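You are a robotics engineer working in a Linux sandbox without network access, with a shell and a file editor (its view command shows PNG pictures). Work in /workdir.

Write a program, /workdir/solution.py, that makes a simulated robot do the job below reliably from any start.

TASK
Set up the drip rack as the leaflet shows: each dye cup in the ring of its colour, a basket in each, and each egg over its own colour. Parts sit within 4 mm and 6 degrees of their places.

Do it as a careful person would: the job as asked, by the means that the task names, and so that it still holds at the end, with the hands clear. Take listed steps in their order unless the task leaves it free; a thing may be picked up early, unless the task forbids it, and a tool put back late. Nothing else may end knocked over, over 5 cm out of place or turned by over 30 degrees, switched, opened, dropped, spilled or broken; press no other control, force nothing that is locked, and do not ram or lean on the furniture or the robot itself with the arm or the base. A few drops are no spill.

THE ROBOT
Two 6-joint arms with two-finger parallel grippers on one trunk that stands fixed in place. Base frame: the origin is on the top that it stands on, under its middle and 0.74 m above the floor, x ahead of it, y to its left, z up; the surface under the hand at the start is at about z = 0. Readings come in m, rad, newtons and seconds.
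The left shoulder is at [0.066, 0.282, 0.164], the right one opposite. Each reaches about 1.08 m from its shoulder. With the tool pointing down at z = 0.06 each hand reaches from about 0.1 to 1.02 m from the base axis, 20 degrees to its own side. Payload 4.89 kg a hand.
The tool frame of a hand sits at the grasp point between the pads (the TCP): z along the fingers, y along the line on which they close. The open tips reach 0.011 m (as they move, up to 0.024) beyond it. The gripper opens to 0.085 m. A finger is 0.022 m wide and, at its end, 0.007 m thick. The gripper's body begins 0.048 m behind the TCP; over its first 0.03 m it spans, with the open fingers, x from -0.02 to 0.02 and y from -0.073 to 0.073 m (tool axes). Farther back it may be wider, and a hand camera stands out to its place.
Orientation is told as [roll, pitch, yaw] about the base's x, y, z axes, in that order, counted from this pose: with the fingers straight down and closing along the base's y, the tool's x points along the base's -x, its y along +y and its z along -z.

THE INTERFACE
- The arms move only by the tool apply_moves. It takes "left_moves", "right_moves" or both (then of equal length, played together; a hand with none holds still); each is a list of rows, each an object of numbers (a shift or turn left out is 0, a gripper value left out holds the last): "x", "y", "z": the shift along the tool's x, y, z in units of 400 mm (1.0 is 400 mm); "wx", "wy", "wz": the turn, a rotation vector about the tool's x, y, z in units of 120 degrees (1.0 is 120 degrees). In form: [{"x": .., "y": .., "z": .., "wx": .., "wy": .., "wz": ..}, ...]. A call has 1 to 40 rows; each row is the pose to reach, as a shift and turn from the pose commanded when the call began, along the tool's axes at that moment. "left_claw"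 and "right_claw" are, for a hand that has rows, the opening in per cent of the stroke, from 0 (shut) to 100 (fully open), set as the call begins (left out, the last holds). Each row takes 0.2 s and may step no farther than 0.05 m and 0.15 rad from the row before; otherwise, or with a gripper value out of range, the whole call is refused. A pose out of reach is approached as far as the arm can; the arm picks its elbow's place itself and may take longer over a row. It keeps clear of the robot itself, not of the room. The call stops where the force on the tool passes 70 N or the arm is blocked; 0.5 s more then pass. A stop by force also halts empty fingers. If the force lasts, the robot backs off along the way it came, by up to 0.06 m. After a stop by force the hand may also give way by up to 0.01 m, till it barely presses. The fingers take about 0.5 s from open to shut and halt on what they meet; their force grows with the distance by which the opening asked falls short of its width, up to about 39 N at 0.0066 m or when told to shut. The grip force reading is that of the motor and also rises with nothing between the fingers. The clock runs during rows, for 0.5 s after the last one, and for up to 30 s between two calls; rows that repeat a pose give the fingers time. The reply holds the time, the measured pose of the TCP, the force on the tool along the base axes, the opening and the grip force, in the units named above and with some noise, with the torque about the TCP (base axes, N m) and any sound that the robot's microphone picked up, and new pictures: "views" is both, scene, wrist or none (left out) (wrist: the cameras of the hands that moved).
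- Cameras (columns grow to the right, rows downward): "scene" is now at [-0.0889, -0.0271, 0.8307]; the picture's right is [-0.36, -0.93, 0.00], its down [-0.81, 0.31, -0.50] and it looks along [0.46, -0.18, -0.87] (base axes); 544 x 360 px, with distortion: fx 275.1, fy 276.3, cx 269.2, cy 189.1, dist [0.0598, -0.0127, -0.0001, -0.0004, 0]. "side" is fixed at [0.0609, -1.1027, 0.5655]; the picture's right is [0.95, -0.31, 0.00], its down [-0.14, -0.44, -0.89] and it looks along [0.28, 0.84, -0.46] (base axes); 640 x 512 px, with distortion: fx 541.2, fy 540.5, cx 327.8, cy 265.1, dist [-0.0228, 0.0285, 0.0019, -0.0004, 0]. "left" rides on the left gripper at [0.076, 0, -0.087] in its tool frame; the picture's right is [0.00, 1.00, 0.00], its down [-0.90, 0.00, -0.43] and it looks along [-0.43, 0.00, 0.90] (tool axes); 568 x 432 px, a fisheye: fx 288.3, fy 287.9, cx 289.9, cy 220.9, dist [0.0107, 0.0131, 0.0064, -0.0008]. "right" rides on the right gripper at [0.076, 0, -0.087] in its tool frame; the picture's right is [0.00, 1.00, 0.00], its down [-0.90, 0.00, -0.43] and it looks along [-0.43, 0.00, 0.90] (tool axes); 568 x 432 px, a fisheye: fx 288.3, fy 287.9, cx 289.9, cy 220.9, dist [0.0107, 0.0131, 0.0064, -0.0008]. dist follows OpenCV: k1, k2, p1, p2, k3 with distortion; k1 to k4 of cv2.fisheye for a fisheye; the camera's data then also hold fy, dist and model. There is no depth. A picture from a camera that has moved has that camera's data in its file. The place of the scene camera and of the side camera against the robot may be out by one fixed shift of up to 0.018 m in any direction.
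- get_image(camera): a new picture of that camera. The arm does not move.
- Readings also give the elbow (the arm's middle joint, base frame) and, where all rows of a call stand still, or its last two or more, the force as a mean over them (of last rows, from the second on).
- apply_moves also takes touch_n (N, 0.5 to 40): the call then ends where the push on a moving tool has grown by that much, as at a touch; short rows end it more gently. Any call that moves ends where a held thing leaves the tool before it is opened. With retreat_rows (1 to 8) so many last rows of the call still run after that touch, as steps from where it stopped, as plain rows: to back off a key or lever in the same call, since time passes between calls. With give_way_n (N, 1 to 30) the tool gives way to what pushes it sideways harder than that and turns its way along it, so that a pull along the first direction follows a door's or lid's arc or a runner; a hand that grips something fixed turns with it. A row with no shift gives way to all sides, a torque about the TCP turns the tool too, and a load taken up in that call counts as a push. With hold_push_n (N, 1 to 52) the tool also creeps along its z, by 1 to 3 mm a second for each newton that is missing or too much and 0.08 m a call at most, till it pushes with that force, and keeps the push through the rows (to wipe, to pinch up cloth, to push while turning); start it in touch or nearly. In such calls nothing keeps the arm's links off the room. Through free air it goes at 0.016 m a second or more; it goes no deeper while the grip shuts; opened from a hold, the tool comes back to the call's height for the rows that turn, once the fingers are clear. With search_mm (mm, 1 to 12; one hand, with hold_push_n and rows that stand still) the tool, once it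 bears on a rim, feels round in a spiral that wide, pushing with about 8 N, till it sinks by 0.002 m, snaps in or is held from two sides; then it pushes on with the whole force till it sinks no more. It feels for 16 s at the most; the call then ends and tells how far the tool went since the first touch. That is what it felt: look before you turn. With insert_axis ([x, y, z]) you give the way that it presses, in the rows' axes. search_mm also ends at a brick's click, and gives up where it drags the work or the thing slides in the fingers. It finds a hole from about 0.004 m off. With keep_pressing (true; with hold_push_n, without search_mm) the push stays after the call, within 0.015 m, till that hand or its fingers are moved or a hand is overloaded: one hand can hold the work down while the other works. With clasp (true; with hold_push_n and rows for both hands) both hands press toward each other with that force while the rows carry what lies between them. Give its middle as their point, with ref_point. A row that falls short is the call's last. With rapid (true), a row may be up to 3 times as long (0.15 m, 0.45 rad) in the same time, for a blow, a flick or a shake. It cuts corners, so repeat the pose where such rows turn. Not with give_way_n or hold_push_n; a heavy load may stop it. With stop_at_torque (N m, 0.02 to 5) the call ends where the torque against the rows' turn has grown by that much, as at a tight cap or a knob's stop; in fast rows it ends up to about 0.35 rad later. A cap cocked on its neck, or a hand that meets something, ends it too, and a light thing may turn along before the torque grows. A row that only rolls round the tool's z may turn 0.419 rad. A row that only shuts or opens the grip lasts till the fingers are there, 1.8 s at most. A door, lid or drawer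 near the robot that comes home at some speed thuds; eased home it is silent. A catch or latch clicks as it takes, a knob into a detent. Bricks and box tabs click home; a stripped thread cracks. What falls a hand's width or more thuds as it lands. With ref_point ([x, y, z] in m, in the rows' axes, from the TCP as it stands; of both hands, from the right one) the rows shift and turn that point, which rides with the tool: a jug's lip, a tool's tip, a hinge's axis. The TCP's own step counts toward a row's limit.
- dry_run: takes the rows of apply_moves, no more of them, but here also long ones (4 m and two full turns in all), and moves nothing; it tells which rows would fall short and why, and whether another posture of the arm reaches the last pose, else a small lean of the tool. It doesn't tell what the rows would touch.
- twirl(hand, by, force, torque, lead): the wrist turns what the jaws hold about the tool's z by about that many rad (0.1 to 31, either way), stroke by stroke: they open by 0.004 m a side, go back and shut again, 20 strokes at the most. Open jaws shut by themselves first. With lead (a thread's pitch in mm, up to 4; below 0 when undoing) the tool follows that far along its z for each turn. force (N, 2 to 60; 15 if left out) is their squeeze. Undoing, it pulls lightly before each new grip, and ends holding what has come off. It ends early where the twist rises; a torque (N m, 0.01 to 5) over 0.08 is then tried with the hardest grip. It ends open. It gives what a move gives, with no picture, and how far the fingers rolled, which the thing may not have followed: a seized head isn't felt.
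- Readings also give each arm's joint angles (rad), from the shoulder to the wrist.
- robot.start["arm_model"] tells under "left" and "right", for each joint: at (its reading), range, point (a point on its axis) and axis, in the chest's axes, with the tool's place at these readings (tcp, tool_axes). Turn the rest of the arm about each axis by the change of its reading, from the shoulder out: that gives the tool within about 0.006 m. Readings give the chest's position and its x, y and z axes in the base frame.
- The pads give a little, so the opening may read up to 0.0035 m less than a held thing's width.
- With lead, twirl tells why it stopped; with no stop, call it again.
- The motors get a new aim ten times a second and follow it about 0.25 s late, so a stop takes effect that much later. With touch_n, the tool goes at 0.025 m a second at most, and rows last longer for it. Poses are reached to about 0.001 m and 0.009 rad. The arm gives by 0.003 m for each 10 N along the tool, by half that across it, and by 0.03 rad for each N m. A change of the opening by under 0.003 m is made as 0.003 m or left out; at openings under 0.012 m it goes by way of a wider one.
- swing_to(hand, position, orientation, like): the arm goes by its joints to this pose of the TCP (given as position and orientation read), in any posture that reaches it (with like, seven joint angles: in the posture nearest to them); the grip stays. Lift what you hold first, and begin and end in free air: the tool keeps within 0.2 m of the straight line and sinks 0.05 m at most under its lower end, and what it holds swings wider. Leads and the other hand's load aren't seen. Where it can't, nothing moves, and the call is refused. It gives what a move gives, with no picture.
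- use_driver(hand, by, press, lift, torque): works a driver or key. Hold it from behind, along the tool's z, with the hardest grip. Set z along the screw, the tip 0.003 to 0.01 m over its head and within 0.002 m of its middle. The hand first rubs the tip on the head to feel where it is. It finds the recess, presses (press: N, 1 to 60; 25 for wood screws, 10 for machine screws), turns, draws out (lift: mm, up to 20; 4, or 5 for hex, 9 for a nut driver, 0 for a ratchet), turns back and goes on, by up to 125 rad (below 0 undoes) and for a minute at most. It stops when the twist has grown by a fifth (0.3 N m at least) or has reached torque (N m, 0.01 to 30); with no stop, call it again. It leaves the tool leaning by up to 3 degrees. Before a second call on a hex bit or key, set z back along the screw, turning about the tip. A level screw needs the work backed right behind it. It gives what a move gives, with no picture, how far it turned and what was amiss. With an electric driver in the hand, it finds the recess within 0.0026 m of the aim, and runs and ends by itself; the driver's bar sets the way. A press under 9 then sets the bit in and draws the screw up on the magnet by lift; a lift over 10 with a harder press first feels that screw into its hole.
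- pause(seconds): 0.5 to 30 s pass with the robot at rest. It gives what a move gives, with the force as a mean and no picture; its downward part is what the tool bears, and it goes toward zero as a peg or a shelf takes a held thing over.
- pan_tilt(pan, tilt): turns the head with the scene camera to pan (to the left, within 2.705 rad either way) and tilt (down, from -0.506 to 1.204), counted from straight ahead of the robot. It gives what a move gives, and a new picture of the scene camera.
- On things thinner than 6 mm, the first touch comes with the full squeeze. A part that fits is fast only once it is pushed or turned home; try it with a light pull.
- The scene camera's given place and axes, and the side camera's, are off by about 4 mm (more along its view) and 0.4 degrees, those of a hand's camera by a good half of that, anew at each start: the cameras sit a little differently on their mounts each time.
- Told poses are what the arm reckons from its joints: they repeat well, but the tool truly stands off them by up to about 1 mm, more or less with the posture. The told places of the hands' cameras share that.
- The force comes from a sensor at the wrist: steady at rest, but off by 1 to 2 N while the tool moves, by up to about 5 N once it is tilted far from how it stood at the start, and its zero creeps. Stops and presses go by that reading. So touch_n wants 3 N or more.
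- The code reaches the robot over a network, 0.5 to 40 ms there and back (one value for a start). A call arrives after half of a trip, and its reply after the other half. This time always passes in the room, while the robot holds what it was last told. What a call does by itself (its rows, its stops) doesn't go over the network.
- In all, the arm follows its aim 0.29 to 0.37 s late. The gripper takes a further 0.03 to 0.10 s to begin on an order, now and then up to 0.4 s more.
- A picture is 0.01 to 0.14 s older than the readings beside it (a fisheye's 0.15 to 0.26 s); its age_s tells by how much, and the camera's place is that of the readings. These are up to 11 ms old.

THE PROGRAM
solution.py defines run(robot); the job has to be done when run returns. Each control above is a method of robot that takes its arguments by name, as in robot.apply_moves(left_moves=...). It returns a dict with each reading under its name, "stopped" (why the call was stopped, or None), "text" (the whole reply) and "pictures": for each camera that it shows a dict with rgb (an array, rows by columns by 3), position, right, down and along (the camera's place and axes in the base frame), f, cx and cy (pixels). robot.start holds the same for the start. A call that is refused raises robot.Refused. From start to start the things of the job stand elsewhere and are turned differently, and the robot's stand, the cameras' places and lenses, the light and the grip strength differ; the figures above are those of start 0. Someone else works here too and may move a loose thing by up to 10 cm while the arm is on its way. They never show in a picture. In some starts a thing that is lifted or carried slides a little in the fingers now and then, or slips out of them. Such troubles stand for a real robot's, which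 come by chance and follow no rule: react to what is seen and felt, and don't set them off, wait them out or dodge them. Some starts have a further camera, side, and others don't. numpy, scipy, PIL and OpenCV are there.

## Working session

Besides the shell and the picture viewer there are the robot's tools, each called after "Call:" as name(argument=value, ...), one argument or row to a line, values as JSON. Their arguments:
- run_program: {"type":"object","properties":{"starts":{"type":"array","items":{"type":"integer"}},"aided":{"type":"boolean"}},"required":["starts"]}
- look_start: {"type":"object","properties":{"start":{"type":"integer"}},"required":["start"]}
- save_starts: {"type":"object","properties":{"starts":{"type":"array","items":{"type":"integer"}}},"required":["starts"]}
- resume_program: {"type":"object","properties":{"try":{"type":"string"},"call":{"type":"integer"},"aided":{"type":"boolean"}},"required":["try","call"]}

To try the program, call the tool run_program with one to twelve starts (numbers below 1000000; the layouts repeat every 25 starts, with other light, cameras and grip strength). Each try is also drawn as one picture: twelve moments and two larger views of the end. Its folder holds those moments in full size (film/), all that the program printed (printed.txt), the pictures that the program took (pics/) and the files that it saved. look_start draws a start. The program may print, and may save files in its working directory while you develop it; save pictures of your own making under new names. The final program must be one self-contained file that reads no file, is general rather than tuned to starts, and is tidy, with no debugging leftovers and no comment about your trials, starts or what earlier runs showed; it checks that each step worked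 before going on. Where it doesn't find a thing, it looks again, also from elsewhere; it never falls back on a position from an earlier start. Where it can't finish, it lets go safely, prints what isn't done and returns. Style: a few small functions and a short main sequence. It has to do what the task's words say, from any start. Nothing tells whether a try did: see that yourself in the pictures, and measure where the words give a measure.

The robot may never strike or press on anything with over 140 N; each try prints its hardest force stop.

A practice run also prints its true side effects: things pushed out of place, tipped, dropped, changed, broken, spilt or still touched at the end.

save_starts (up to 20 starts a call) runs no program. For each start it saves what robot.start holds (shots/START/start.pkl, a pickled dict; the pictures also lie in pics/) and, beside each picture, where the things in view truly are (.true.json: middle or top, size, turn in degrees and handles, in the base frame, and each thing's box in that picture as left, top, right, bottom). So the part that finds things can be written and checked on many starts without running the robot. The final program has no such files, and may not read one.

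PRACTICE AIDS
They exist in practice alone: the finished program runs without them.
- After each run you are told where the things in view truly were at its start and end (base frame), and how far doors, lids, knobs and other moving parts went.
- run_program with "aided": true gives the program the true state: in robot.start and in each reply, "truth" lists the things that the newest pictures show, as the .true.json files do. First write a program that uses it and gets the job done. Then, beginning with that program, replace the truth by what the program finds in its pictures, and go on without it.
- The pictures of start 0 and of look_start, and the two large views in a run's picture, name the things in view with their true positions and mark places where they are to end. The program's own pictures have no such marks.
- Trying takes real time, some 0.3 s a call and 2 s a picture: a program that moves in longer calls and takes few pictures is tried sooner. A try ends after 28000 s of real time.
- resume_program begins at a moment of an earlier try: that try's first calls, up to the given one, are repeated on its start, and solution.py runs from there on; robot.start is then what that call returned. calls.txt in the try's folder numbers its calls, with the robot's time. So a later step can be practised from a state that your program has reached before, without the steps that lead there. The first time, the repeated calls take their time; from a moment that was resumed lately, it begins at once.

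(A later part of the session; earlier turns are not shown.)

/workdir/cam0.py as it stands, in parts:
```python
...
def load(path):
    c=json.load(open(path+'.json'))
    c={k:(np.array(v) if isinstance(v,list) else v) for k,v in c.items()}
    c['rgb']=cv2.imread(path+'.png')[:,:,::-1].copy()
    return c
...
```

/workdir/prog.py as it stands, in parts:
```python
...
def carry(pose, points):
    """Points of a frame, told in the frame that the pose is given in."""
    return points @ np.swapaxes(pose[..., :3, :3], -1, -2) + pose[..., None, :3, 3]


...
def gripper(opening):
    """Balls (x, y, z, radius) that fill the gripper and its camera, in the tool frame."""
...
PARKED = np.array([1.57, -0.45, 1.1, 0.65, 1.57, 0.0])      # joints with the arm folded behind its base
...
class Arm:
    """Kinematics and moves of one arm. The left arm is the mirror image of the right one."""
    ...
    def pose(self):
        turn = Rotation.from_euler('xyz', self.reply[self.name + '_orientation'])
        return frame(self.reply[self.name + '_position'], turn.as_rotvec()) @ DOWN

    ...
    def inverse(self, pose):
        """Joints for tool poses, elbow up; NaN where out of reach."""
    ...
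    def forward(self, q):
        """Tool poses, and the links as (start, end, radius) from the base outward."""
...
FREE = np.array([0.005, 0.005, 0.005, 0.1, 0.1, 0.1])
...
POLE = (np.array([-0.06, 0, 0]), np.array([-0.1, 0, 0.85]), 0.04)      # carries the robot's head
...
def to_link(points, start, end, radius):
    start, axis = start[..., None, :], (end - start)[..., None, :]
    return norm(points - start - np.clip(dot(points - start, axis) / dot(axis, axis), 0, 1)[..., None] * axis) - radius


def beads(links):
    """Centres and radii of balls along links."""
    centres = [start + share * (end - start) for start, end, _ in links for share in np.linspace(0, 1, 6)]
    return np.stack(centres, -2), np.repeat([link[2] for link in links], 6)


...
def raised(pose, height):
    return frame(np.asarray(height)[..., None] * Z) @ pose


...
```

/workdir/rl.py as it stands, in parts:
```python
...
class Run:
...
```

Call:
run_program(
  starts=[1,2,3,4,5,6,7,8],
  aided=true,
)

```text
start 1: the program ran to its end; ended at 114 s after 50 calls; force stops 0; side effects: none; picture: runs/011_start1/film.png
truly, at the start (base frame, m): red dye cup middle [0.106, 0.103, 0.038], turned 24.0 degrees; drip basket middle [0.188, -0.365, 0.026], turned -96.0 degrees; red egg middle [0.241, 0.103, 0.021], turned 94.0 degrees; yellow dye cup middle [0.348, 0.184, 0.038], turned 170.0 degrees; drip basket middle [0.258, -0.469, 0.026], turned -73.0 degrees; yellow egg middle [0.373, 0.082, 0.021], turned -89.0 degrees; green dye cup middle [0.139, -0.197, 0.038], turned -2.0 degrees; drip basket middle [0.375, -0.439, 0.026], turned -76.0 degrees; green egg middle [0.033, -0.229, 0.021], turned 36.0 degrees; blue dye cup middle [0.495, 0.133, 0.038], turned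 -64.0 degrees; drip basket middle [0.493, -0.459, 0.026], turned 160.0 degrees; blue egg middle [0.129, -0.073, 0.021], turned -137.0 degrees; leaflet middle [0.549, -0.161, 0.133], turned -91.0 degrees; drip rack middle [0.367, -0.155, 0.025], turned -90.0 degrees; clear cover middle [0.362, 0.33, 0.054], turned -90.0 degrees
truly, at the end (base frame, m): red dye cup middle [0.106, 0.103, 0.038], turned 24.0 degrees; drip basket middle [0.188, -0.365, 0.026], turned -96.0 degrees; red egg middle [0.241, 0.103, 0.021], turned 94.0 degrees; yellow dye cup middle [0.348, 0.184, 0.038], turned 170.0 degrees; drip basket middle [0.258, -0.469, 0.026], turned -73.0 degrees; yellow egg middle [0.373, 0.082, 0.021], turned -89.0 degrees; green dye cup middle [0.139, -0.197, 0.038], turned -2.0 degrees; drip basket middle [0.375, -0.439, 0.026], turned -76.0 degrees; green egg middle [0.033, -0.229, 0.021], turned 36.0 degrees; blue dye cup middle [0.495, 0.133, 0.038], turned -64.0 degrees; drip basket middle [0.493, -0.459, 0.026], turned 160.0 degrees; blue egg middle [0.129, -0.073, 0.021], turned -137.0 degrees; egg holder middle [0.222, -0.155, 0.007], turned -90.0 degrees; drip rack middle [0.367, -0.155, 0.025], turned -90.0 degrees; leaflet middle [0.549, -0.161, 0.133], turned -91.0 degrees
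EXC dir/prog.py", line 706, in look
    self.travel(pose)
    ~~~~~~~~~~~^^^^^^
  File "/workdir/prog.py", line 695, in travel
    check(cost < np.inf, 'no free way')
    ~~~~~^^^^^^^^^^^^^^^^^^^^^^^^^^^^^^
  File "/workdir/prog.py", line 662, in check
    raise Mishap(trouble)
prog.Mishap: no free way

start 2: the program ran to its end; ended at 207 s after 95 calls; force stops 0; side effects: dr cup green is still touched; picture: runs/011_start2/film.png
truly, at the start (base frame, m): red dye cup middle [0.355, 0.219, 0.038], turned 108.0 degrees; drip basket middle [0.148, -0.284, 0.026], turned 11.0 degrees; red egg middle [0.3, -0.297, 0.021], turned 113.0 degrees; yellow dye cup middle [0.31, 0.117, 0.038], turned -84.0 degrees; drip basket middle [0.261, -0.419, 0.026], turned -100.0 degrees; yellow egg middle [0.145, 0.094, 0.021], turned 145.0 degrees; green dye cup middle [0.461, 0.172, 0.038], turned 34.0 degrees; drip basket middle [0.382, -0.407, 0.026], turned -82.0 degrees; green egg middle [0.169, -0.028, 0.021], turned 45.0 degrees; blue dye cup middle [0.638, 0.182, 0.038], turned -33.0 degrees; drip basket middle [0.584, -0.426, 0.026], turned -126.0 degrees; blue egg middle [0.185, -0.165, 0.021], turned -38.0 degrees; clear cover middle [0.412, 0.38, 0.054], turned -90.0 degrees; egg tray middle [0.435, 0.565, 0.021], turned -90.0 degrees; leaflet middle [0.595, -0.111, 0.133], turned -88.0 degrees; steel post middle [0.262, 0.345, 0.066], turned -90.0 degrees
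truly, at the end (base frame, m): red dye cup middle [0.418, 0.026, 0.056], turned -12.0 degrees; drip basket middle [0.148, -0.284, 0.026], turned 11.0 degrees; red egg middle [0.3, -0.297, 0.021], turned 113.0 degrees; yellow dye cup middle [0.417, -0.061, 0.056], turned 177.0 degrees; drip basket middle [0.261, -0.419, 0.026], turned -100.0 degrees; yellow egg middle [0.145, 0.094, 0.021], turned 145.0 degrees; green dye cup middle [0.461, 0.172, 0.207], turned 34.0 degrees; drip basket middle [0.382, -0.407, 0.026], turned -82.0 degrees; green egg middle [0.169, -0.028, 0.021], turned 45.0 degrees; blue dye cup middle [0.638, 0.182, 0.038], turned -33.0 degrees; drip basket middle [0.584, -0.426, 0.026], turned -126.0 degrees; blue egg middle [0.185, -0.165, 0.021], turned -38.0 degrees; clear cover middle [0.412, 0.38, 0.054], turned -90.0 degrees; steel post middle [0.262, 0.345, 0.066], turned -90.0 degrees; wooden block middle [0.262, 0.345, 0.017], turned -90.0 degrees; leaflet middle [0.595, -0.111, 0.133], turned -88.0 degrees
EXC ^^^^^^^^^^^^^^
  File "/workdir/prog.py", line 693, in travel
    check(not np.isnan(self.arm.inverse(goal)).any(), 'out of reach')
    ~~~~~^^^^^^^^^^^^^^^^^^^^^^^^^^^^^^^^^^^^^^^^^^^^^^^^^^^^^^^^^^^^
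  File "/workdir/prog.py", line 662, in check
    raise Mishap(trouble)
prog.Mishap: out of reach

start 3: the program ran to its end; ended at 1115 s after 551 calls; force stops 0; side effects: none; picture: runs/011_start3/film.png
truly, at the start (base frame, m): red dye cup middle [0.411, -0.055, 0.038], turned -88.0 degrees; drip basket middle [0.372, -0.678, 0.026], turned 172.0 degrees; red egg middle [0.159, -0.215, 0.021], turned 95.0 degrees; yellow dye cup middle [0.082, -0.116, 0.038], turned 3.0 degrees; drip basket middle [0.181, -0.614, 0.026], turned -101.0 degrees; yellow egg middle [0.307, -0.113, 0.021], turned -61.0 degrees; green dye cup middle [0.191, -0.082, 0.038], turned -115.0 degrees; drip basket middle [0.615, -0.598, 0.026], turned -11.0 degrees; green egg middle [0.196, -0.339, 0.021], turned -86.0 degrees; blue dye cup middle [0.506, 0.007, 0.038], turned 87.0 degrees; drip basket middle [0.464, -0.569, 0.026], turned -102.0 degrees; blue egg middle [0.23, -0.49, 0.021], turned -35.0 degrees; clear cover middle [0.412, 0.18, 0.054], turned -90.0 degrees; green pen holder middle [0.34, -0.855, 0.042], turned -90.0 degrees; leaflet middle [0.585, -1.02, 0.133], turned -90.0 degrees; thumb nut middle [0.272, -0.86, 0.008], turned -90.0 degrees
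truly, at the end (base frame, m): red dye cup middle [0.417, -0.172, 0.056], turned -134.0 degrees; drip basket middle [0.416, -0.262, 0.1], turned -89.0 degrees; red egg middle [0.416, -0.174, 0.1], turned 177.0 degrees; yellow dye cup middle [0.417, -0.262, 0.056], turned -165.0 degrees; drip basket middle [0.417, -0.173, 0.1], turned -90.0 degrees; yellow egg middle [0.416, -0.262, 0.1], turned 176.0 degrees; green dye cup middle [0.417, -0.349, 0.056], turned 35.0 degrees; drip basket middle [0.417, -0.438, 0.1], turned -91.0 degrees; green egg middle [0.217, -0.03, 0.021], turned 120.0 degrees; blue dye cup middle [0.417, -0.438, 0.056], turned 161.0 degrees; drip basket middle [0.417, -0.349, 0.1], turned -89.0 degrees; blue egg middle [0.416, -0.437, 0.1], turned -132.0 degrees; drip rack middle [0.417, -0.305, 0.025], turned -90.0 degrees; egg holder middle [0.272, -0.305, 0.007], turned -90.0 degrees; leaflet middle [0.608, -0.29, 0.133], turned -90.0 degrees; steel post middle [0.262, 0.145, 0.066], turned -90.0 degrees

start 4: the program ran to its end; ended at 1073 s after 524 calls; force stops 0; side effects: none; picture: runs/011_start4/film.png
truly, at the start (base frame, m): red dye cup middle [0.104, 0.026, 0.038], turned 94.0 degrees; drip basket middle [0.304, -0.523, 0.026], turned 17.0 degrees; red egg middle [0.288, -0.331, 0.035], turned -88.0 degrees; yellow dye cup middle [0.325, 0.004, 0.038], turned 174.0 degrees; drip basket middle [0.14, -0.61, 0.026], turned 154.0 degrees; yellow egg middle [0.166, -0.279, 0.021], turned 100.0 degrees; green dye cup middle [0.149, -0.13, 0.038], turned 125.0 degrees; drip basket middle [0.28, -0.641, 0.026], turned -73.0 degrees; green egg middle [0.29, -0.098, 0.021], turned -153.0 degrees; blue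 dye cup middle [0.548, 0.077, 0.038], turned 27.0 degrees; drip basket middle [0.587, -0.611, 0.026], turned -9.0 degrees; blue egg middle [0.183, -0.377, 0.021], turned 155.0 degrees; clear cover middle [0.412, 0.18, 0.054], turned -90.0 degrees; green pen holder middle [0.34, -0.855, 0.042], turned -90.0 degrees; leaflet middle [0.586, -1.02, 0.133], turned -90.0 degrees; thumb nut middle [0.272, -0.86, 0.008], turned -90.0 degrees
truly, at the end (base frame, m): red dye cup middle [0.417, -0.172, 0.056], turned -133.0 degrees; drip basket middle [0.415, -0.26, 0.1], turned -92.0 degrees; red egg middle [0.417, -0.173, 0.1], turned 168.0 degrees; yellow dye cup middle [0.416, -0.261, 0.056], turned -161.0 degrees; drip basket middle [0.416, -0.349, 0.1], turned -91.0 degrees; yellow egg middle [0.415, -0.26, 0.1], turned 150.0 degrees; green dye cup middle [0.418, -0.349, 0.056], turned 144.0 degrees; drip basket middle [0.417, -0.173, 0.1], turned -94.0 degrees; green egg middle [0.416, -0.349, 0.1], turned 146.0 degrees; blue dye cup middle [0.416, -0.438, 0.056], turned -117.0 degrees; drip basket middle [0.417, -0.438, 0.1], turned -90.0 degrees; blue egg middle [0.183, -0.377, 0.021], turned 155.0 degrees; drip rack middle [0.417, -0.305, 0.025], turned -90.0 degrees; egg holder middle [0.288, -0.297, 0.007], turned -88.0 degrees; leaflet middle [0.591, -0.261, 0.133], turned -90.0 degrees

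start 5: the program ran to its end; ended at 851 s after 412 calls; force stops 0; side effects: none; picture: runs/011_start5/film.png
truly, at the start (base frame, m): red dye cup middle [0.375, 0.096, 0.038], turned 159.0 degrees; drip basket middle [0.192, -0.383, 0.026], turned -78.0 degrees; red egg middle [0.294, -0.219, 0.035], turned -87.0 degrees; yellow dye cup middle [0.219, 0.125, 0.038], turned -74.0 degrees; drip basket middle [0.201, -0.528, 0.026], turned 119.0 degrees; yellow egg middle [0.173, -0.29, 0.021], turned 101.0 degrees; green dye cup middle [0.131, 0.024, 0.038], turned 90.0 degrees; drip basket middle [0.365, -0.505, 0.026], turned -43.0 degrees; green egg middle [0.127, -0.078, 0.021], turned 49.0 degrees; blue dye cup middle [0.501, 0.138, 0.038], turned 30.0 degrees; drip basket middle [0.522, -0.54, 0.026], turned 173.0 degrees; blue egg middle [0.179, -0.18, 0.021], turned 134.0 degrees; leaflet middle [0.608, -0.156, 0.133], turned -89.0 degrees; drip rack middle [0.417, -0.205, 0.025], turned -90.0 degrees; clear cover middle [0.412, 0.28, 0.054], turned -90.0 degrees; egg tray middle [0.435, 0.465, 0.021], turned -90.0 degrees
truly, at the end (base frame, m): red dye cup middle [0.417, -0.073, 0.056], turned -26.0 degrees; drip basket middle [0.417, -0.249, 0.1], turned -89.0 degrees; red egg middle [0.416, -0.073, 0.1], turned 166.0 degrees; yellow dye cup middle [0.416, -0.163, 0.056], turned -113.0 degrees; drip basket middle [0.417, -0.073, 0.1], turned -90.0 degrees; yellow egg middle [0.416, -0.164, 0.1], turned 146.0 degrees; green dye cup middle [0.418, -0.249, 0.056], turned 22.0 degrees; drip basket middle [0.416, -0.163, 0.1], turned -99.0 degrees; green egg middle [0.417, -0.249, 0.1], turned 145.0 degrees; blue dye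 cup middle [0.418, -0.338, 0.056], turned -156.0 degrees; drip basket middle [0.417, -0.338, 0.1], turned -91.0 degrees; blue egg middle [0.417, -0.338, 0.1], turned 132.0 degrees; drip rack middle [0.417, -0.205, 0.025], turned -90.0 degrees; egg holder middle [0.293, -0.185, 0.007], turned -87.0 degrees; leaflet middle [0.608, -0.156, 0.133], turned -89.0 degrees

start 6: the program ran to its end; ended at 1123 s after 541 calls; force stops 0; side effects: none; picture: runs/011_start6/film.png
truly, at the start (base frame, m): red dye cup middle [0.119, 0.06, 0.038], turned 110.0 degrees; drip basket middle [0.15, -0.234, 0.026], turned -71.0 degrees; red egg middle [0.263, -0.544, 0.021], turned 111.0 degrees; yellow dye cup middle [0.269, 0.023, 0.038], turned -1.0 degrees; drip basket middle [0.406, -0.468, 0.026], turned 169.0 degrees; yellow egg middle [0.18, -0.346, 0.021], turned 81.0 degrees; green dye cup middle [0.149, -0.079, 0.038], turned -156.0 degrees; drip basket middle [0.403, -0.586, 0.026], turned 28.0 degrees; green egg middle [0.294, -0.411, 0.021], turned -129.0 degrees; blue dye cup middle [0.513, 0.116, 0.038], turned -14.0 degrees; drip basket middle [0.563, -0.502, 0.026], turned 153.0 degrees; blue egg middle [0.358, 0.033, 0.021], turned -102.0 degrees; green pen holder middle [0.34, -0.755, 0.042], turned -90.0 degrees; leaflet middle [0.586, -0.92, 0.133], turned -90.0 degrees; striper base middle [0.306, -0.92, 0.059], turned -90.0 degrees; thumb nut middle [0.272, -0.76, 0.008], turned -90.0 degrees
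truly, at the end (base frame, m): red dye cup middle [0.418, -0.074, 0.056], turned -60.0 degrees; drip basket middle [0.417, -0.248, 0.1], turned -94.0 degrees; red egg middle [0.417, -0.073, 0.1], turned 154.0 degrees; yellow dye cup middle [0.417, -0.161, 0.056], turned -89.0 degrees; drip basket middle [0.417, -0.337, 0.1], turned -94.0 degrees; yellow egg middle [0.417, -0.16, 0.1], turned 134.0 degrees; green dye cup middle [0.418, -0.249, 0.056], turned 91.0 degrees; drip basket middle [0.418, -0.073, 0.1], turned -91.0 degrees; green egg middle [0.418, -0.248, 0.1], turned 154.0 degrees; blue dye cup middle [0.417, -0.336, 0.056], turned 69.0 degrees; drip basket middle [0.417, -0.16, 0.1], turned -88.0 degrees; blue egg middle [0.417, -0.336, 0.1], turned 125.0 degrees; drip rack middle [0.417, -0.205, 0.025], turned -90.0 degrees; egg holder middle [0.272, -0.205, 0.007], turned -90.0 degrees; leaflet middle [0.592, -0.204, 0.133], turned -87.0 degrees

start 7: the program ran to its end; ended at 689 s after 355 calls; force stops 0; side effects: dr egg green is still touched; picture: runs/011_start7/film.png
truly, at the start (base frame, m): red dye cup middle [0.302, -0.085, 0.038], turned -129.0 degrees; drip basket middle [0.23, -0.515, 0.026], turned -76.0 degrees; red egg middle [0.295, -0.339, 0.035], turned -87.0 degrees; yellow dye cup middle [0.316, 0.036, 0.038], turned -142.0 degrees; drip basket middle [0.22, -0.634, 0.026], turned -99.0 degrees; yellow egg middle [0.416, 0.049, 0.021], turned -38.0 degrees; green dye cup middle [0.183, -0.123, 0.038], turned -169.0 degrees; drip basket middle [0.333, -0.628, 0.026], turned -135.0 degrees; green egg middle [0.208, -0.413, 0.021], turned 152.0 degrees; blue dye cup middle [0.514, -0.013, 0.038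], turned -86.0 degrees; drip basket middle [0.587, -0.609, 0.026], turned 154.0 degrees; blue egg middle [0.168, -0.216, 0.021], turned 103.0 degrees; green pen holder middle [0.34, -0.855, 0.042], turned -90.0 degrees; leaflet middle [0.585, -1.02, 0.133], turned -90.0 degrees; thumb nut middle [0.272, -0.86, 0.008], turned -90.0 degrees; clear cover middle [0.412, 0.18, 0.054], turned -90.0 degrees
truly, at the end (base frame, m): red dye cup middle [0.417, -0.173, 0.056], turned -74.0 degrees; drip basket middle [0.417, -0.173, 0.1], turned -90.0 degrees; red egg middle [0.417, -0.172, 0.1], turned -128.0 degrees; yellow dye cup middle [0.417, -0.262, 0.056], turned -124.0 degrees; drip basket middle [0.417, -0.437, 0.1], turned -90.0 degrees; yellow egg middle [0.417, -0.261, 0.1], turned 176.0 degrees; green dye cup middle [0.418, -0.35, 0.056], turned 163.0 degrees; drip basket middle [0.417, -0.35, 0.1], turned -90.0 degrees; green egg middle [0.207, -0.41, 0.192], turned -115.0 degrees; blue dye cup middle [0.417, -0.438, 0.056], turned -95.0 degrees; drip basket middle [0.418, -0.261, 0.1], turned -91.0 degrees; blue egg middle [0.417, -0.437, 0.1], turned -139.0 degrees; egg holder middle [0.293, -0.305, 0.007], turned -87.0 degrees; drip rack middle [0.417, -0.305, 0.025], turned -90.0 degrees; leaflet middle [0.614, -0.31, 0.133], turned -90.0 degrees
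EXC ravel(raised(self.origin, LIFT))
    ~~~~~~~~~~~^^^^^^^^^^^^^^^^^^^^^^^^^^^
  File "/workdir/prog.py", line 695, in travel
    check(cost < np.inf, 'no free way')
    ~~~~~^^^^^^^^^^^^^^^^^^^^^^^^^^^^^^
  File "/workdir/prog.py", line 662, in check
    raise Mishap(trouble)
prog.Mishap: no free way

start 8: the program ran to its end; ended at 921 s after 440 calls; force stops 0; side effects: none; picture: runs/011_start8/film.png
truly, at the start (base frame, m): red dye cup middle [0.21, -0.392, 0.038], turned 57.0 degrees; drip basket middle [0.176, -0.63, 0.026], turned -178.0 degrees; red egg middle [0.317, -0.809, 0.021], turned -9.0 degrees; yellow dye cup middle [0.6, -0.296, 0.038], turned 6.0 degrees; drip basket middle [0.133, -0.821, 0.026], turned -58.0 degrees; yellow egg middle [0.272, -0.503, 0.035], turned -90.0 degrees; green dye cup middle [0.213, -0.282, 0.038], turned 172.0 degrees; drip basket middle [0.454, -0.911, 0.026], turned 90.0 degrees; green egg middle [0.146, -0.537, 0.021], turned -62.0 degrees; blue dye cup middle [0.469, -0.308, 0.038], turned 147.0 degrees; drip basket middle [0.555, -0.918, 0.026], turned 160.0 degrees; blue egg middle [0.324, -0.432, 0.021], turned -163.0 degrees; clear cover middle [0.412, -0.12, 0.054], turned -90.0 degrees; steel post middle [0.262, -0.155, 0.066], turned -90.0 degrees; carrying knob middle [0.262, -0.07, 0.017], turned -90.0 degrees; wooden block middle [0.262, -0.155, 0.017], turned -90.0 degrees
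truly, at the end (base frame, m): red dye cup middle [0.416, -0.474, 0.056], turned 145.0 degrees; drip basket middle [0.417, -0.737, 0.1], turned -91.0 degrees; red egg middle [0.412, -0.473, 0.1], turned 159.0 degrees; yellow dye cup middle [0.418, -0.562, 0.056], turned 35.0 degrees; drip basket middle [0.417, -0.65, 0.1], turned -88.0 degrees; yellow egg middle [0.417, -0.562, 0.1], turned 23.0 degrees; green dye cup middle [0.418, -0.649, 0.056], turned -124.0 degrees; drip basket middle [0.417, -0.562, 0.1], turned -89.0 degrees; green egg middle [0.416, -0.65, 0.1], turned -179.0 degrees; blue dye cup middle [0.416, -0.737, 0.056], turned 12.0 degrees; drip basket middle [0.415, -0.473, 0.1], turned 119.0 degrees; blue egg middle [0.416, -0.737, 0.1], turned 158.0 degrees; drip rack middle [0.417, -0.605, 0.025], turned -90.0 degrees; egg holder middle [0.272, -0.605, 0.007], turned -90.0 degrees; leaflet middle [0.591, -0.613, 0.133], turned -88.0 degrees
```

```bash
cd /workdir; for i in 1 2 3 4 5 6 7 8; do echo "== $i"; grep -E "MOVED|MISHAP|STOP|SOUND|survey|gather" runs/011_start$i/log.txt | cut -c1-170; done
```

```text
== 1
#41 survey 163s rack 0.95: rc0.72 yc0.81 gc0.64 bc0.73 re0.96 ye0.79 ge0.88 be0.86 wb0.91 wb0.88 wb0.88 wb0.85
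  #47 MISHAP something is in the way of the fingers None
    self.survey()
  File "/workdir/dev.py", line 71, in survey
    t0=time.time();super().survey()
  File "/workdir/prog.py", line 711, in survey
== 2
#43 survey 160s rack 0.94: rc0.76 yc0.87 gc0.72 bc0.62 re0.94 ye0.84 ge0.91 be0.94 wb0.93 wb0.90 wb0.89 wb0.89
  #93 MISHAP no free way None
== 3
#43 survey 163s rack 0.92: rc0.68 yc0.78 gc0.65 bc0.74 re0.91 ye0.82 ge0.88 be0.95 wb0.88 wb0.87 wb0.86 wb0.84
   #184 t378 STOP stopped in row 9 (right hand): the force on the tool changed by as much as was asked; the  [ 0.418 -0.175  0.101] [-0.1, -0.1, 0.8]
   #270 t548 STOP stopped in row 9 (right hand): the force on the tool changed by as much as was asked; the  [ 0.189 -0.026  0.038] [1.5, 1.5, 1.9]
  #323 MISHAP there is no room to put the part down None
#362 survey 75s rack 0.92: gc0.00 yc0.00 rc0.00 bc0.00 wb0.00 wb0.00 wb0.00 wb0.00 re0.00 be0.00 ye0.00 ge0.95
  #371 MISHAP there is no room to put the part down None
#410 survey 79s rack 0.92: gc0.00 yc0.00 rc0.00 bc0.00 wb0.00 wb0.00 wb0.00 wb0.00 re0.00 be0.00 ye0.00 ge0.93
  #419 MISHAP there is no room to put the part down None
   #424 t842 STOP stopped in row 9 (right hand): the force on the tool changed by as much as was asked; the  [ 0.23  -0.023  0.037] [0.9, -0.5, -1.3]
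#458 survey 79s rack 0.92: gc0.00 yc0.00 rc0.00 bc0.00 wb0.00 wb0.00 wb0.00 wb0.00 re0.00 be0.00 ye0.00 ge0.95
  #467 MISHAP there is no room to put the part down None
#506 survey 81s rack 0.92: gc0.00 yc0.00 rc0.00 bc0.00 wb0.00 wb0.00 wb0.00 wb0.00 re0.00 be0.00 ye0.00 ge0.94
== 4
#43 survey 169s rack 0.94: rc0.77 yc0.89 gc0.59 bc0.75 re0.96 ye0.86 ge0.94 be0.89 wb0.90 wb0.90 wb0.89 wb0.88
  #303 MISHAP something is in the way of the fingers None
#336 survey 64s rack 0.94: rc0.00 gc0.00 yc0.00 bc0.00 wb0.00 wb0.00 wb0.00 wb0.00 re0.00 ye0.00 ge0.00 be0.90
  #342 MISHAP something is in the way of the fingers None
#375 survey 76s rack 0.94: rc0.00 gc0.00 yc0.00 bc0.00 wb0.00 wb0.00 wb0.00 wb0.00 re0.00 ye0.00 ge0.00 be0.89
  #381 MISHAP something is in the way of the fingers None
#414 survey 75s rack 0.94: rc0.00 gc0.00 yc0.00 bc0.00 wb0.00 wb0.00 wb0.00 wb0.00 re0.00 ye0.00 ge0.00 be0.88
  #420 MISHAP something is in the way of the fingers None
#453 survey 76s rack 0.94: rc0.00 gc0.00 yc0.00 bc0.00 wb0.00 wb0.00 wb0.00 wb0.00 re0.00 ye0.00 ge0.00 be0.89
  #459 MISHAP something is in the way of the fingers None
#492 survey 79s rack 0.94: rc0.00 gc0.00 yc0.00 bc0.00 wb0.00 wb0.00 wb0.00 wb0.00 re0.00 ye0.00 ge0.00 be0.90
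== 5
#42 survey 156s rack 0.91: rc0.78 yc0.77 gc0.71 bc0.69 re0.91 ye0.84 ge0.89 be0.85 wb0.86 wb0.85 wb0.84 wb0.81
  #135 MISHAP the white basket has gone None
#168 survey 71s rack 0.91: rc0.00 gc0.00 yc0.00 bc0.00 re0.92 ye0.79 ge0.86 be0.88 wb0.86 wb0.85 wb0.84 wb0.83
   #203 t419 STOP stopped in row 8 (right hand): the force on the tool changed by as much as was asked; the  [ 0.413 -0.164  0.105] [0.7, -1.1, 0.7]
   #265 t539 STOP stopped in row 9 (right hand): the force on the tool changed by as much as was asked; the  [ 0.417 -0.25   0.101] [0.4, -0.8, 0.8]
   #317 t638 MOVED drip basket [0.415, -0.163, 0.104] [0.416, -0.163, 0.1] 0
== 6
#43 survey 150s rack 0.92: rc0.75 yc0.81 gc0.64 bc0.72 re0.93 ye0.90 ge0.89 be0.90 wb0.87 wb0.87 wb0.86 wb0.82
  #67 MISHAP the yellow cup has gone None
#100 survey 84s rack 0.92: gc0.00 rc0.78 yc0.80 bc0.73 re0.89 ye0.90 ge0.88 be0.92 wb0.88 wb0.86 wb0.86 wb0.83
   #155 t322 STOP stopped in row 5 (right hand): the force on the tool changed by as much as was asked; the  [ 0.418 -0.336  0.121] [-0.2, -0.2, 0.7]
  #155 MISHAP something is in the way of the part stopped in row 5 (right hand): the force on the tool changed by as much as was asked; the commanded pose now lies on the
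   #160 t334 STOP stopped in row 9 (right hand): the force on the tool changed by as much as was asked; the  [0.513 0.117 0.073] [-0.8, -0.7, 0.3]
#192 survey 71s rack 0.92: gc0.00 yc0.00 rc0.00 bc0.70 re0.89 ye0.88 ge0.86 be0.92 wb0.89 wb0.88 wb0.87 wb0.84
  #300 MISHAP it is turned otherwise None
#332 survey 68s rack 0.92: gc0.00 yc0.00 rc0.00 bc0.00 wb0.00 wb0.00 wb0.00 re0.92 ye0.87 ge0.86 be0.93 wb0.78
   #376 t770 STOP stopped in row 9 (right hand): the force on the tool changed by as much as was asked; the  [0.19  0.067 0.038] [-0.2, -0.3, 0.8]
   #437 t898 STOP stopped in row 9 (right hand): the force on the tool changed by as much as was asked; the  [0.191 0.066 0.041] [-0.3, -0.3, 0.9]
   #477 t976 STOP stopped in row 9 (right hand): the force on the tool changed by as much as was asked; the  [0.191 0.064 0.038] [0.5, 0.1, 1.2]
== 7
#42 survey 169s rack 0.94: rc0.80 yc0.86 gc0.60 bc0.82 re0.98 ye0.81 ge0.91 be0.86 wb0.93 wb0.89 wb0.89 wb0.88
   #182 t356 STOP stopped in row 9 (right hand): the force on the tool changed by as much as was asked; the  [ 0.416 -0.172  0.1  ] [-0.4, 0.4, 1.3]
  #264 MISHAP there is no room to put the part down None
#302 survey 62s rack 0.94: rc0.00 gc0.00 bc0.00 yc0.00 wb0.00 wb0.00 wb0.00 wb0.00 be0.00 re0.00 ye0.83 ge0.88
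  #353 MISHAP no free way None
== 8
#49 survey 156s rack 0.93: rc0.88 yc0.90 gc0.61 bc0.74 re0.96 ye0.89 ge0.87 be0.96 wb0.88 wb0.88 wb0.87 wb0.86
   #104 t224 STOP stopped in row 9 (right hand): the force on the tool changed by as much as was asked; the  [ 0.414 -0.563  0.091] [1.0, 0.1, 1.5]
   #117 t249 STOP stopped in row 5 (right hand): the held thing left the tool; the commanded pose is now the [ 0.21  -0.393  0.155] [-1.0, -0.2, -0.6]
  #117 MISHAP the arm was stopped stopped in row 5 (right hand): the held thing left the tool; the commanded pose is now the measured one
#150 survey 75s rack 0.93: bc0.00 gc0.00 yc0.00 rc0.87 re0.93 ye0.90 ge0.82 be0.97 wb0.88 wb0.86 wb0.86 wb0.85
   #432 t900 MOVED red egg [0.415, -0.475, 0.1] [0.412, -0.475, 0.1] 21
```

```bash
cd /workdir && for i in 3 4 5 6 8; do echo "== $i"; grep -E "seen" runs/011_start$i/log.txt | cut -c8-100 | sed 's/white basket/b/;s/shared 4/S/;s/ err//;s/  */ /g' | paste - - ; done
```

```text
== 3
S green cup m0.62 [-1.2 0.6 -1. ] tilt 3.8/0	S yellow cup m0.63 [1. 0. 0.1] tilt 0.5/0
S red cup m0.57 [ 1.9 -1.9 -1. ] tilt 3.8/0	S blue cup m0.51 [ 0.7 0.4 -2.6] tilt 0.9/0
S b m0.84 [1.6 0. 1.1] tilt 0.3/0 dyaw -120.2	S b m0.82 [0.9 0.2 1.4] tilt 0.8/0 dyaw -0.1
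S b m0.83 [1.2 0.9 1.2] tilt 0.5/0 dyaw 0.1	S b m0.83 [1. 0.5 1.1] tilt 0.9/0 dyaw 119.9
S red egg m0.60 [1.1 0.8 0.3] tilt 1.3/4	S blue egg m0.57 [1.2 0.3 0.4] tilt 1.2/6
S yellow egg m0.74 [1.1 0.7 1.4] tilt 2.2/1	red 4 red egg m0.67 [1.5 0.7 1. ] tilt 2.3/4
blue 4 blue egg m0.67 [1.2 0.5 1.3] tilt 4.5/6	yellow 4 yellow egg m0.69 [1.2 0.7 1.3] tilt 1.8/1
== 4
S red cup m0.58 [ 0.4 -2.9 -1.8] tilt 2.1/0	S green cup m0.64 [-3.2 -1.1 -1.3] tilt 6.0/0
S yellow cup m0.62 [ 0.4 -1. -0.4] tilt 0.7/0	S blue cup m0.57 [-0.4 -1.2 -3.3] tilt 2.0/0
S b m0.80 [ 0.4 -1.1 0.9] tilt 1.1/0 dyaw -0.7	S b m0.82 [ 0.9 -0.6 0.9] tilt 1.0/0 dyaw 119.8
S b m0.85 [-0.1 -0.8 1.2] tilt 0.9/0 dyaw -0.2	S b m0.84 [ 0.7 -1. 0.8] tilt 0.8/0 dyaw -120.8
S red egg m0.64 [ 0.1 -1.2 0.6] tilt 0.7/1	S yellow egg m0.78 [ 0.1 -0.8 1.2] tilt 2.1/3
S green egg m0.62 [-0.7 -0.8 1. ] tilt 1.8/5	red 2 red egg m0.79 [ 0.3 -0.9 1.3] tilt 1.9/1
yellow 2 yellow egg m0.74 [ 0.5 -0.4 1.4] tilt 3.1/3	green 2 green egg m0.70 [-0.5 -1.5 1.2] tilt 4.8/5
== 5
S red cup m0.58 [ 0.5 -2.6 -2.2] tilt 2.8/0	S green cup m0.60 [-0.8 -1.3 -1.4] tilt 3.8/0
S yellow cup m0.59 [ 0.9 -1.6 0.1] tilt 1.6/0	S blue cup m0.54 [ 1. -0. -2.4] tilt 1.9/0
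S b m0.81 [ 0.8 -0.7 1.3] tilt 1.0/0 dyaw 0.1	S b m0.82 [ 0.9 -0.4 0.8] tilt 7.4/7 dyaw 120.4
S b m0.84 [ 1.3 -0.3 0.8] tilt 0.7/0 dyaw 1.1	S b m0.84 [ 0.3 -0.8 0.8] tilt 0.4/0 dyaw -0.0
S red egg m0.62 [ 0.8 -1.2 0.3] tilt 1.2/3	S yellow egg m0.70 [ 0.4 -0.3 0.6] tilt 3.8/2
S green egg m0.57 [ 0.9 -0.3 0.7] tilt 5.4/2	S blue egg m0.60 [ 0.5 -1.2 0.7] tilt 2.8/3
red 4 red egg m0.70 [ 1.5 -1.1 1. ] tilt 1.8/3	yellow 4 yellow egg m0.71 [ 0.5 -0.4 1. ] tilt 3.0/2
green 4 green egg m0.67 [ 1.1 -1. 1. ] tilt 3.5/2	blue 4 blue egg m0.69 [ 0.8 -0.9 1.3] tilt 3.0/3
== 6
S green cup m0.67 [-2.5 1. -1.3] tilt 3.8/0	S yellow cup m0.64 [-1.2 0.3 0.3] tilt 1.9/0
S red cup m0.61 [-1.9 -1.2 -0.7] tilt 3.6/0	S blue cup m0.57 [-0.8 2.8 -1.3] tilt 3.9/0
S b m0.78 [0.2 0.4 1. ] tilt 1.4/0 dyaw 0.3	S b m0.77 [-0. -0.3 0.9] tilt 0.8/0 dyaw -59.9
S b m0.76 [-0.3 0.2 1.4] tilt 0.8/0 dyaw 120.1	S b m0.78 [-0.3 0.6 1.7] tilt 0.5/0 dyaw 0.3
S blue egg m0.64 [0.1 0. 0.5] tilt 1.1/1	S yellow egg m0.77 [-0.5 0.5 1.3] tilt 4.4/2
S red egg m0.65 [-1. 0.1 1.3] tilt 0.6/3	S green egg m0.68 [-0.4 0.1 1.1] tilt 5.5/5
blue 3 blue egg m0.62 [-0. -0.9 1.1] tilt 3.0/1	yellow 2 yellow egg m0.61 [-0.3 -0.1 1.6] tilt 5.2/2
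red 2 red egg m0.61 [-0.4 -0.4 1.5] tilt 3.8/3	green 2 green egg m0.55 [-0.2 -0.6 0.9] tilt 3.3/5
== 8
S blue cup m0.58 [-1.2 0.4 -2.4] tilt 2.6/0	S green cup m0.64 [-3.4 -1. -1.4] tilt 5.7/0
S yellow cup m0.52 [-3. -1.4 -0.3] tilt 4.7/0	S red cup m0.62 [ 0.6 -1.7 -2.6] tilt 1.2/0
S b m0.87 [ 0.2 -1.1 0.9] tilt 1.0/0 dyaw -119.3	S b m0.84 [ 0. -0.5 1. ] tilt 1.2/0 dyaw 119.7
S b m0.82 [-0.7 -0.7 1.2] tilt 1.4/0 dyaw -0.1	S b m0.80 [ 0.4 -0.6 0.7] tilt 0.2/0 dyaw -1.3
S green egg m0.63 [-0.4 -0.2 0.4] tilt 0.7/3	S yellow egg m0.77 [-0.3 -0.8 0.7] tilt 2.9/2
S red egg m0.54 [-1.5 -0.7 -0.6] tilt 5.9/20	S blue egg m0.63 [-0.3 -1.1 0.3] tilt 2.8/5
green 2 green egg m0.70 [-0.1 -0.1 0.9] tilt 3.6/3	yellow 2 yellow egg m0.71 [-0.7 -0.6 1.2] tilt 2.8/2
red 2 red egg m0.61 [-0.4 -2.5 0.6] tilt 16.7/22	blue 2 blue egg m0.71 [-0.2 -0.8 0.8] tilt 3.9/5
```

```bash
cd /workdir && c() { sed 's/  */ /g;s/white basket/wb/;s/ err//g' | cut -c1-190; }; echo 1; grep -B4 MISHAP runs/011_start1/log.txt | c; echo 2; grep -B5 MISHAP runs/011_start2/log.txt | c; echo 3;  grep -m1 -B7 MISHAP runs/011_start3/log.txt | c; echo 4; grep -m1 -B4 MISHAP runs/011_start4/log.txt | c; echo 5;  grep -m1 -B2 MISHAP runs/011_start5/log.txt | c; echo 6; grep -B2 "MISHAP the y\|MISHAP it is" runs/011_start6/log.txt | c; grep -B9 "MISHAP somet" runs/011_start6/log.txt | c; echo 7;  grep -B7 MISHAP runs/011_start7/log.txt | c
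```

```text
1
#41 t80 plan green cup at [ 0.139 -0.196 0.037] -> green [ 0.366 -0.198 0.055] cost 0.0 grip (0.0675, 0, 0) lean 0
 #43 locate green cup m0.83 [-0.7 1. -0.5] tilt 0.0/0 
 #45 locate green cup m0.72 [-0.7 0.9 -0.5] tilt 0.0/0 
 #45 grip green cup m0.64 [-0.7 0.9 -0.5] tilt 0.0/0 
 #47 MISHAP something is in the way of the fingers None
2
#83 t180 plan green cup at [0.462 0.172 0.037] -> green [ 0.418 -0.148 0.055] cost 0.6 grip (0.0675, -15, 0) lean 15
 #86 locate green cup m0.41 [ 3.1 1.8 -0.5] tilt 0.0/0 
 #88 locate green cup m0.50 [ 0.6 0.8 -0.5] tilt 0.0/0 
 #88 grip green cup m0.72 [ 0.6 0.8 -0.5] tilt 0.0/0 
 #93 load green cup m0.55 [-1.5 -0.9 -1.8] tilt 2.7/0 | held m0.34 [0.5 1. 1. ] tilt 0.2/0 gap 67.6 F17
 #93 MISHAP no free way None
3
 aim 1.2 drop 0
 #313 locate green egg m0.93 [2.1 0.8 0.5] tilt 90.0/90 dyaw -0.1 
#313 t630 plan green egg at [ 0.219 -0.027 0.022] -> green [ 0.418 -0.349 0.101] cost 4.8 grip (0.0425, 60, 0) lean 30
 #316 locate green egg m0.92 [1.4 0.4 0.5] tilt 90.0/90 dyaw -0.4 
 #318 locate green egg m0.79 [ 0.9 -0.2 0.5] tilt 90.0/90 dyaw 0.9 
 #318 grip green egg m0.00 [ 0.9 -0.2 0.5] tilt 90.0/90 dyaw 0.9 
 #323 load green egg m0.92 [0.2 0.2 1.1] tilt 93.4/90 dyaw -0.6 | held m0.72 [0.2 0.2 1.1] tilt 90.0/90 dyaw -1.2 gap 41.5 F11
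 #323 MISHAP there is no room to put the part down None
4
#297 t620 plan blue egg at [ 0.183 -0.379 0.022] -> blue [ 0.19 -0.026 0.022] cost 16.5 grip (0.055, -45, 0) lean 45
 #299 locate blue egg m0.97 [ 0.4 -2. 0.5] tilt 90.0/90 dyaw 0.7 
 #301 locate blue egg m0.86 [ 0.4 -2.1 0.5] tilt 90.0/90 dyaw -0.1 
 #301 grip blue egg m0.89 [ 0.4 -2.1 0.5] tilt 90.0/90 dyaw -0.1 
 #303 MISHAP something is in the way of the fingers None
5
 #133 locate wb m0.83 [ 1. -0.7 -0.5] tilt 0.0/0 dyaw -0.3 
 #135 locate wb m0.06 [ 56.9 -62.2 -0.5] tilt 0.0/0 dyaw -4.9 
 #135 MISHAP the wb has gone None
6
 #65 locate yellow cup m0.90 [-1. 0.2 -0.5] tilt 0.0/0 
 #67 locate yellow cup m0.03 [ 11.3 -46.8 -0.5] tilt 0.0/0 
 #67 MISHAP the yellow cup has gone None
--
#297 t612 plan wb at [0.193 0.062 0.022] -> red [ 0.416 -0.073 0.096] cost 1.1 grip (0.074, 0, 30) lean 0
 #300 locate wb m0.88 [-0.7 -0. -0.5] tilt 0.0/0 dyaw -59.8 
 #300 MISHAP it is turned otherwise None
#140 t295 plan blue cup at [0.513 0.117 0.038] -> blue [ 0.417 -0.337 0.055] cost 0.5 grip (0.0675, 15, 0) lean 15
 #142 locate blue cup m0.93 [-0.4 0.3 -0.5] tilt 0.0/0 
 #144 locate blue cup m0.93 [ 0. 0.2 -0.5] tilt 0.0/0 
 #144 grip blue cup m0.73 [ 0. 0.2 -0.5] tilt 0.0/0 
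 #149 load blue cup m0.80 [ 0.7 0.5 -1.6] tilt 1.8/0 | held m0.41 [ 0.4 -0.4 -0.1] tilt 0.0/0 gap 66.7 F18
 #151 load blue cup m0.67 [-1.1 1.2 -2.3] tilt 1.4/2 | held m0.46 [ 0.6 0.3 -1.4] tilt 0.1/2 gap 66.7 F18
 #153 load blue cup m0.73 [-1.5 2.2 -2.2] tilt 0.6/3 | held m0.68 [-2.1 2.3 -2.4] tilt 0.1/3 gap 66.7 F18
 aim 0.2 drop 0
 #155 t322 STOP stopped in row 5 (right hand): the force on the tool changed by as much as was asked; the [ 0.418 -0.336 0.121] [-0.2, -0.2, 0.7]
 #155 MISHAP something is in the way of the part stopped in row 5 (right hand): the force on the tool changed by as much as was asked; the commanded pose now lies on the row's line, as far a
7
 aim 2.4 drop 7
 #255 locate red egg m0.61 [1.7 0.8 0.5] tilt 0.0/4 
#255 t493 plan yellow egg at [0.416 0.05 0.022] -> yellow [ 0.417 -0.26 0.1 ] cost 19.3 grip (0.042, 60, 0) lean 33
 #257 locate yellow egg m0.89 [0.3 0.4 0.5] tilt 90.0/90 dyaw -1.3 
 #259 locate yellow egg m0.80 [0.5 0. 0.5] tilt 90.0/90 dyaw -0.7 
 #259 grip yellow egg m0.81 [0.5 0. 0.5] tilt 90.0/90 dyaw -0.7 
 #264 load yellow egg m0.89 [0.1 0.5 0.1] tilt 93.5/90 dyaw -4.4 | held m0.44 [ 0.2 -0.3 -0.6] tilt 90.1/90 dyaw -6.0 gap 41.7 F10
 #264 MISHAP there is no room to put the part down None
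--
 aim 4.1 drop 8
 #342 locate yellow egg m0.51 [ 5.5 -1.1 0.5] tilt 0.0/8 
#342 t657 plan green egg at [ 0.208 -0.412 0.021] -> green [ 0.25 -0.026 0.022] cost 17.5 grip (0.042, -120, 0) lean 30
 #346 locate green egg m0.88 [-1. 1.8 0.5] tilt 90.0/90 dyaw -0.6 
 #348 locate green egg m0.75 [-0.8 1.6 0.5] tilt 90.0/90 dyaw 6.7 
 #348 grip green egg m0.88 [-0.8 1.6 0.5] tilt 90.0/90 dyaw 6.7 
 #353 load green egg m0.90 [-0. 0.4 0.1] tilt 86.7/90 dyaw -3.1 | held m0.63 [-0.5 -0.4 -0.4] tilt 90.0/90 dyaw 3.6 gap 42.9 F13
 #353 MISHAP no free way None
```

```bash
cd /workdir
cat > t14.py <<'E'
from rl import *
np.set_printoptions(precision=3,suppress=True,linewidth=200)
for name,n in (('011_start1',45),('011_start2',93),('011_start4',301),('011_start7',353)):
    r=Run(name);rep=r.P[n]['reply']
    class R0: start=pickle.load(open('shots/%s/start.pkl'%name.split('start')[1],'rb'))
    A,L=Arm(R0,'right'),Arm(R0,'left');A.reply=rep
    lp,ll=L.forward(PARKED);fixed=[POLE]+ll+[(ll[-1][1],lp[:3,3],0.08)]
    print(name,A.pose[:3,3],'q',A.joints,'ik',A.inverse(A.pose))
    for dz in (0,-0.05):
        T=raised(A.pose,dz);q=A.inverse(T)
        if np.isnan(q).any(): print('  nan');continue
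        links=A.forward(q)[1];b=gripper(.085);hand=carry(T,b[:,:3]);w,ws=beads(links[5:])
        print('  ',q,'hand',np.array([(to_link(hand,*l)-b[:,3]).min() for l in links[:5]+fixed[:1]]),'wrist',np.array([(to_link(w,*l)-ws).min() for l in links[:3]+fixed[:1]]))
print(A.limits)
E
python3 t14.py; sed -n '44,50p' runs/011_start1/calls.txt
```

```text
011_start1 [ 0.137 -0.196  0.123] q [ 0.632 -0.712  2.597  1.883  1.566  2.995] ik [nan nan nan nan nan nan]
  nan
  nan
011_start2 [0.462 0.173 0.223] q [ 0.773  0.705  0.881  1.325  1.529 -2.988] ik [nan nan nan nan nan nan]
  nan
  nan
011_start4 [ 0.186 -0.374  0.082] q [ 0.304 -0.304  2.604  1.71   2.129 -0.667] ik [ 0.304 -0.304  2.604  1.711  2.13  -0.667]
   [ 0.304 -0.304  2.604  1.711  2.13  -0.667] hand [0.032 0.047 0.072 0.376 0.047 0.32 ] wrist [0.097 0.097 0.101 0.26 ]
   [ 0.304 -0.118  2.678  1.971  2.13  -0.667] hand [0.032 0.056 0.093 0.396 0.047 0.319] wrist [0.072 0.08  0.075 0.258]
011_start7 [ 0.215 -0.414  0.188] q [-0.665 -0.595  2.344  1.243  1.709  2.883] ik [-0.666 -0.595  2.344  1.242  1.709  2.883]
   [-0.666 -0.595  2.344  1.242  1.709  2.883] hand [0.069 0.033 0.043 0.374 0.111 0.424] wrist [0.151 0.133 0.143 0.439]
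   [-0.666 -0.551  2.459  1.401  1.709  2.883] hand [0.069 0.035 0.045 0.392 0.111 0.422] wrist [0.13  0.106 0.116 0.438]
[[-2.967  2.967]
 [-1.658  1.955]
 [ 0.035  2.862]
 [-1.152  4.765]
 [-2.967  2.967]
 [-3.054  3.054]]
44 106.8 s apply_moves
45 107.9 s apply_moves
46 109.1 s apply_moves
47 110.2 s apply_moves
48 111.3 s apply_moves
49 112.8 s apply_moves
50 113.8 s apply_moves
```

```bash
cd /workdir && cp solution.py stub.py && cat > solution.py <<'E'
import sys
sys.path.insert(0,'/workdir')
from prog import *
def run(robot):
    print(robot.start['text'][:900])
    r=robot.dry_run(right_moves=[{'z':0.02},{'z':0.05}]);print(r['text'][:900])
E

```

```text
(no output)
```

Call:
resume_program(
  try="011_start1",
  call=47,
)

```text
start 1: the program ran to its end; ended at 110 s after 1 calls; force stops 0; side effects: none; picture: runs/012_start1/film.png
truly, at the start (base frame, m): red dye cup middle [0.106, 0.103, 0.038], turned 24.0 degrees; drip basket middle [0.188, -0.365, 0.026], turned -96.0 degrees; red egg middle [0.241, 0.103, 0.021], turned 94.0 degrees; yellow dye cup middle [0.348, 0.184, 0.038], turned 170.0 degrees; drip basket middle [0.258, -0.469, 0.026], turned -73.0 degrees; yellow egg middle [0.373, 0.082, 0.021], turned -89.0 degrees; green dye cup middle [0.139, -0.197, 0.038], turned -2.0 degrees; drip basket middle [0.375, -0.439, 0.026], turned -76.0 degrees; green egg middle [0.033, -0.229, 0.021], turned 36.0 degrees; blue dye cup middle [0.495, 0.133, 0.038], turned -64.0 degrees; drip basket middle [0.493, -0.459, 0.026], turned 160.0 degrees; blue egg middle [0.129, -0.073, 0.021], turned -137.0 degrees; leaflet middle [0.549, -0.161, 0.133], turned -91.0 degrees; drip rack middle [0.367, -0.155, 0.025], turned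 -90.0 degrees; clear cover middle [0.362, 0.33, 0.054], turned -90.0 degrees
truly, at the end (base frame, m): red dye cup middle [0.106, 0.103, 0.038], turned 24.0 degrees; drip basket middle [0.188, -0.365, 0.026], turned -96.0 degrees; red egg middle [0.241, 0.103, 0.021], turned 94.0 degrees; yellow dye cup middle [0.348, 0.184, 0.038], turned 170.0 degrees; drip basket middle [0.258, -0.469, 0.026], turned -73.0 degrees; yellow egg middle [0.373, 0.082, 0.021], turned -89.0 degrees; green dye cup middle [0.139, -0.197, 0.038], turned -2.0 degrees; drip basket middle [0.375, -0.439, 0.026], turned -76.0 degrees; green egg middle [0.033, -0.229, 0.021], turned 36.0 degrees; blue dye cup middle [0.495, 0.133, 0.038], turned -64.0 degrees; drip basket middle [0.493, -0.459, 0.026], turned 160.0 degrees; blue egg middle [0.129, -0.073, 0.021], turned -137.0 degrees; egg holder middle [0.222, -0.155, 0.007], turned -90.0 degrees; drip rack middle [0.367, -0.155, 0.025], turned -90.0 degrees; leaflet middle [0.549, -0.161, 0.133], turned -91.0 degrees
time: 110.2
left_position: [-0.0738, 0.2677, 0.6162]
left_orientation: [0.0, 0.0, -1.571]
left_wrist_force: [0.4, -0.4, -0.4]
left_moment: [0.05, 0.02, -0.02]
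left_finger_gap: 0.0853
left_grip_force: 0.1
left_joint angles: [1.571, -0.45, 0.0, 1.101, 0.651, 1.571, 0.002]
left_elbow: [0.0531, 0.605, 0.5471]
right_position: [0.1404, -0.1988, 0.1138]
right_orientation: [-0.01, -0.005, -2.459]
right_wrist_force: [0.3, 0.1, -0.1]
right_moment: [-0.02, 0.04, 0.02]
right_finger_gap: 0.0853
right_grip_force: 0.0
right_joint angles: [0.606, -0.709, 0.0, 2.618, 1.904, 1.56, 3.065]
right_elbow: [-0.1709, -0.571, 0.4871]
right hand out of reach, approached as far as the arm can: row 2 (row 2: joint 6 at its end (1 is at the shoulder); short by 0.005 m and 0.017 rad)
right joints allow a turn about the tool's z of: [0.0, -6.109]
chest position: [0.0001, 0.0002, 0.1639]
chest axes: [[1.0, 0.0, 0.0], [0
every row is in reach
```

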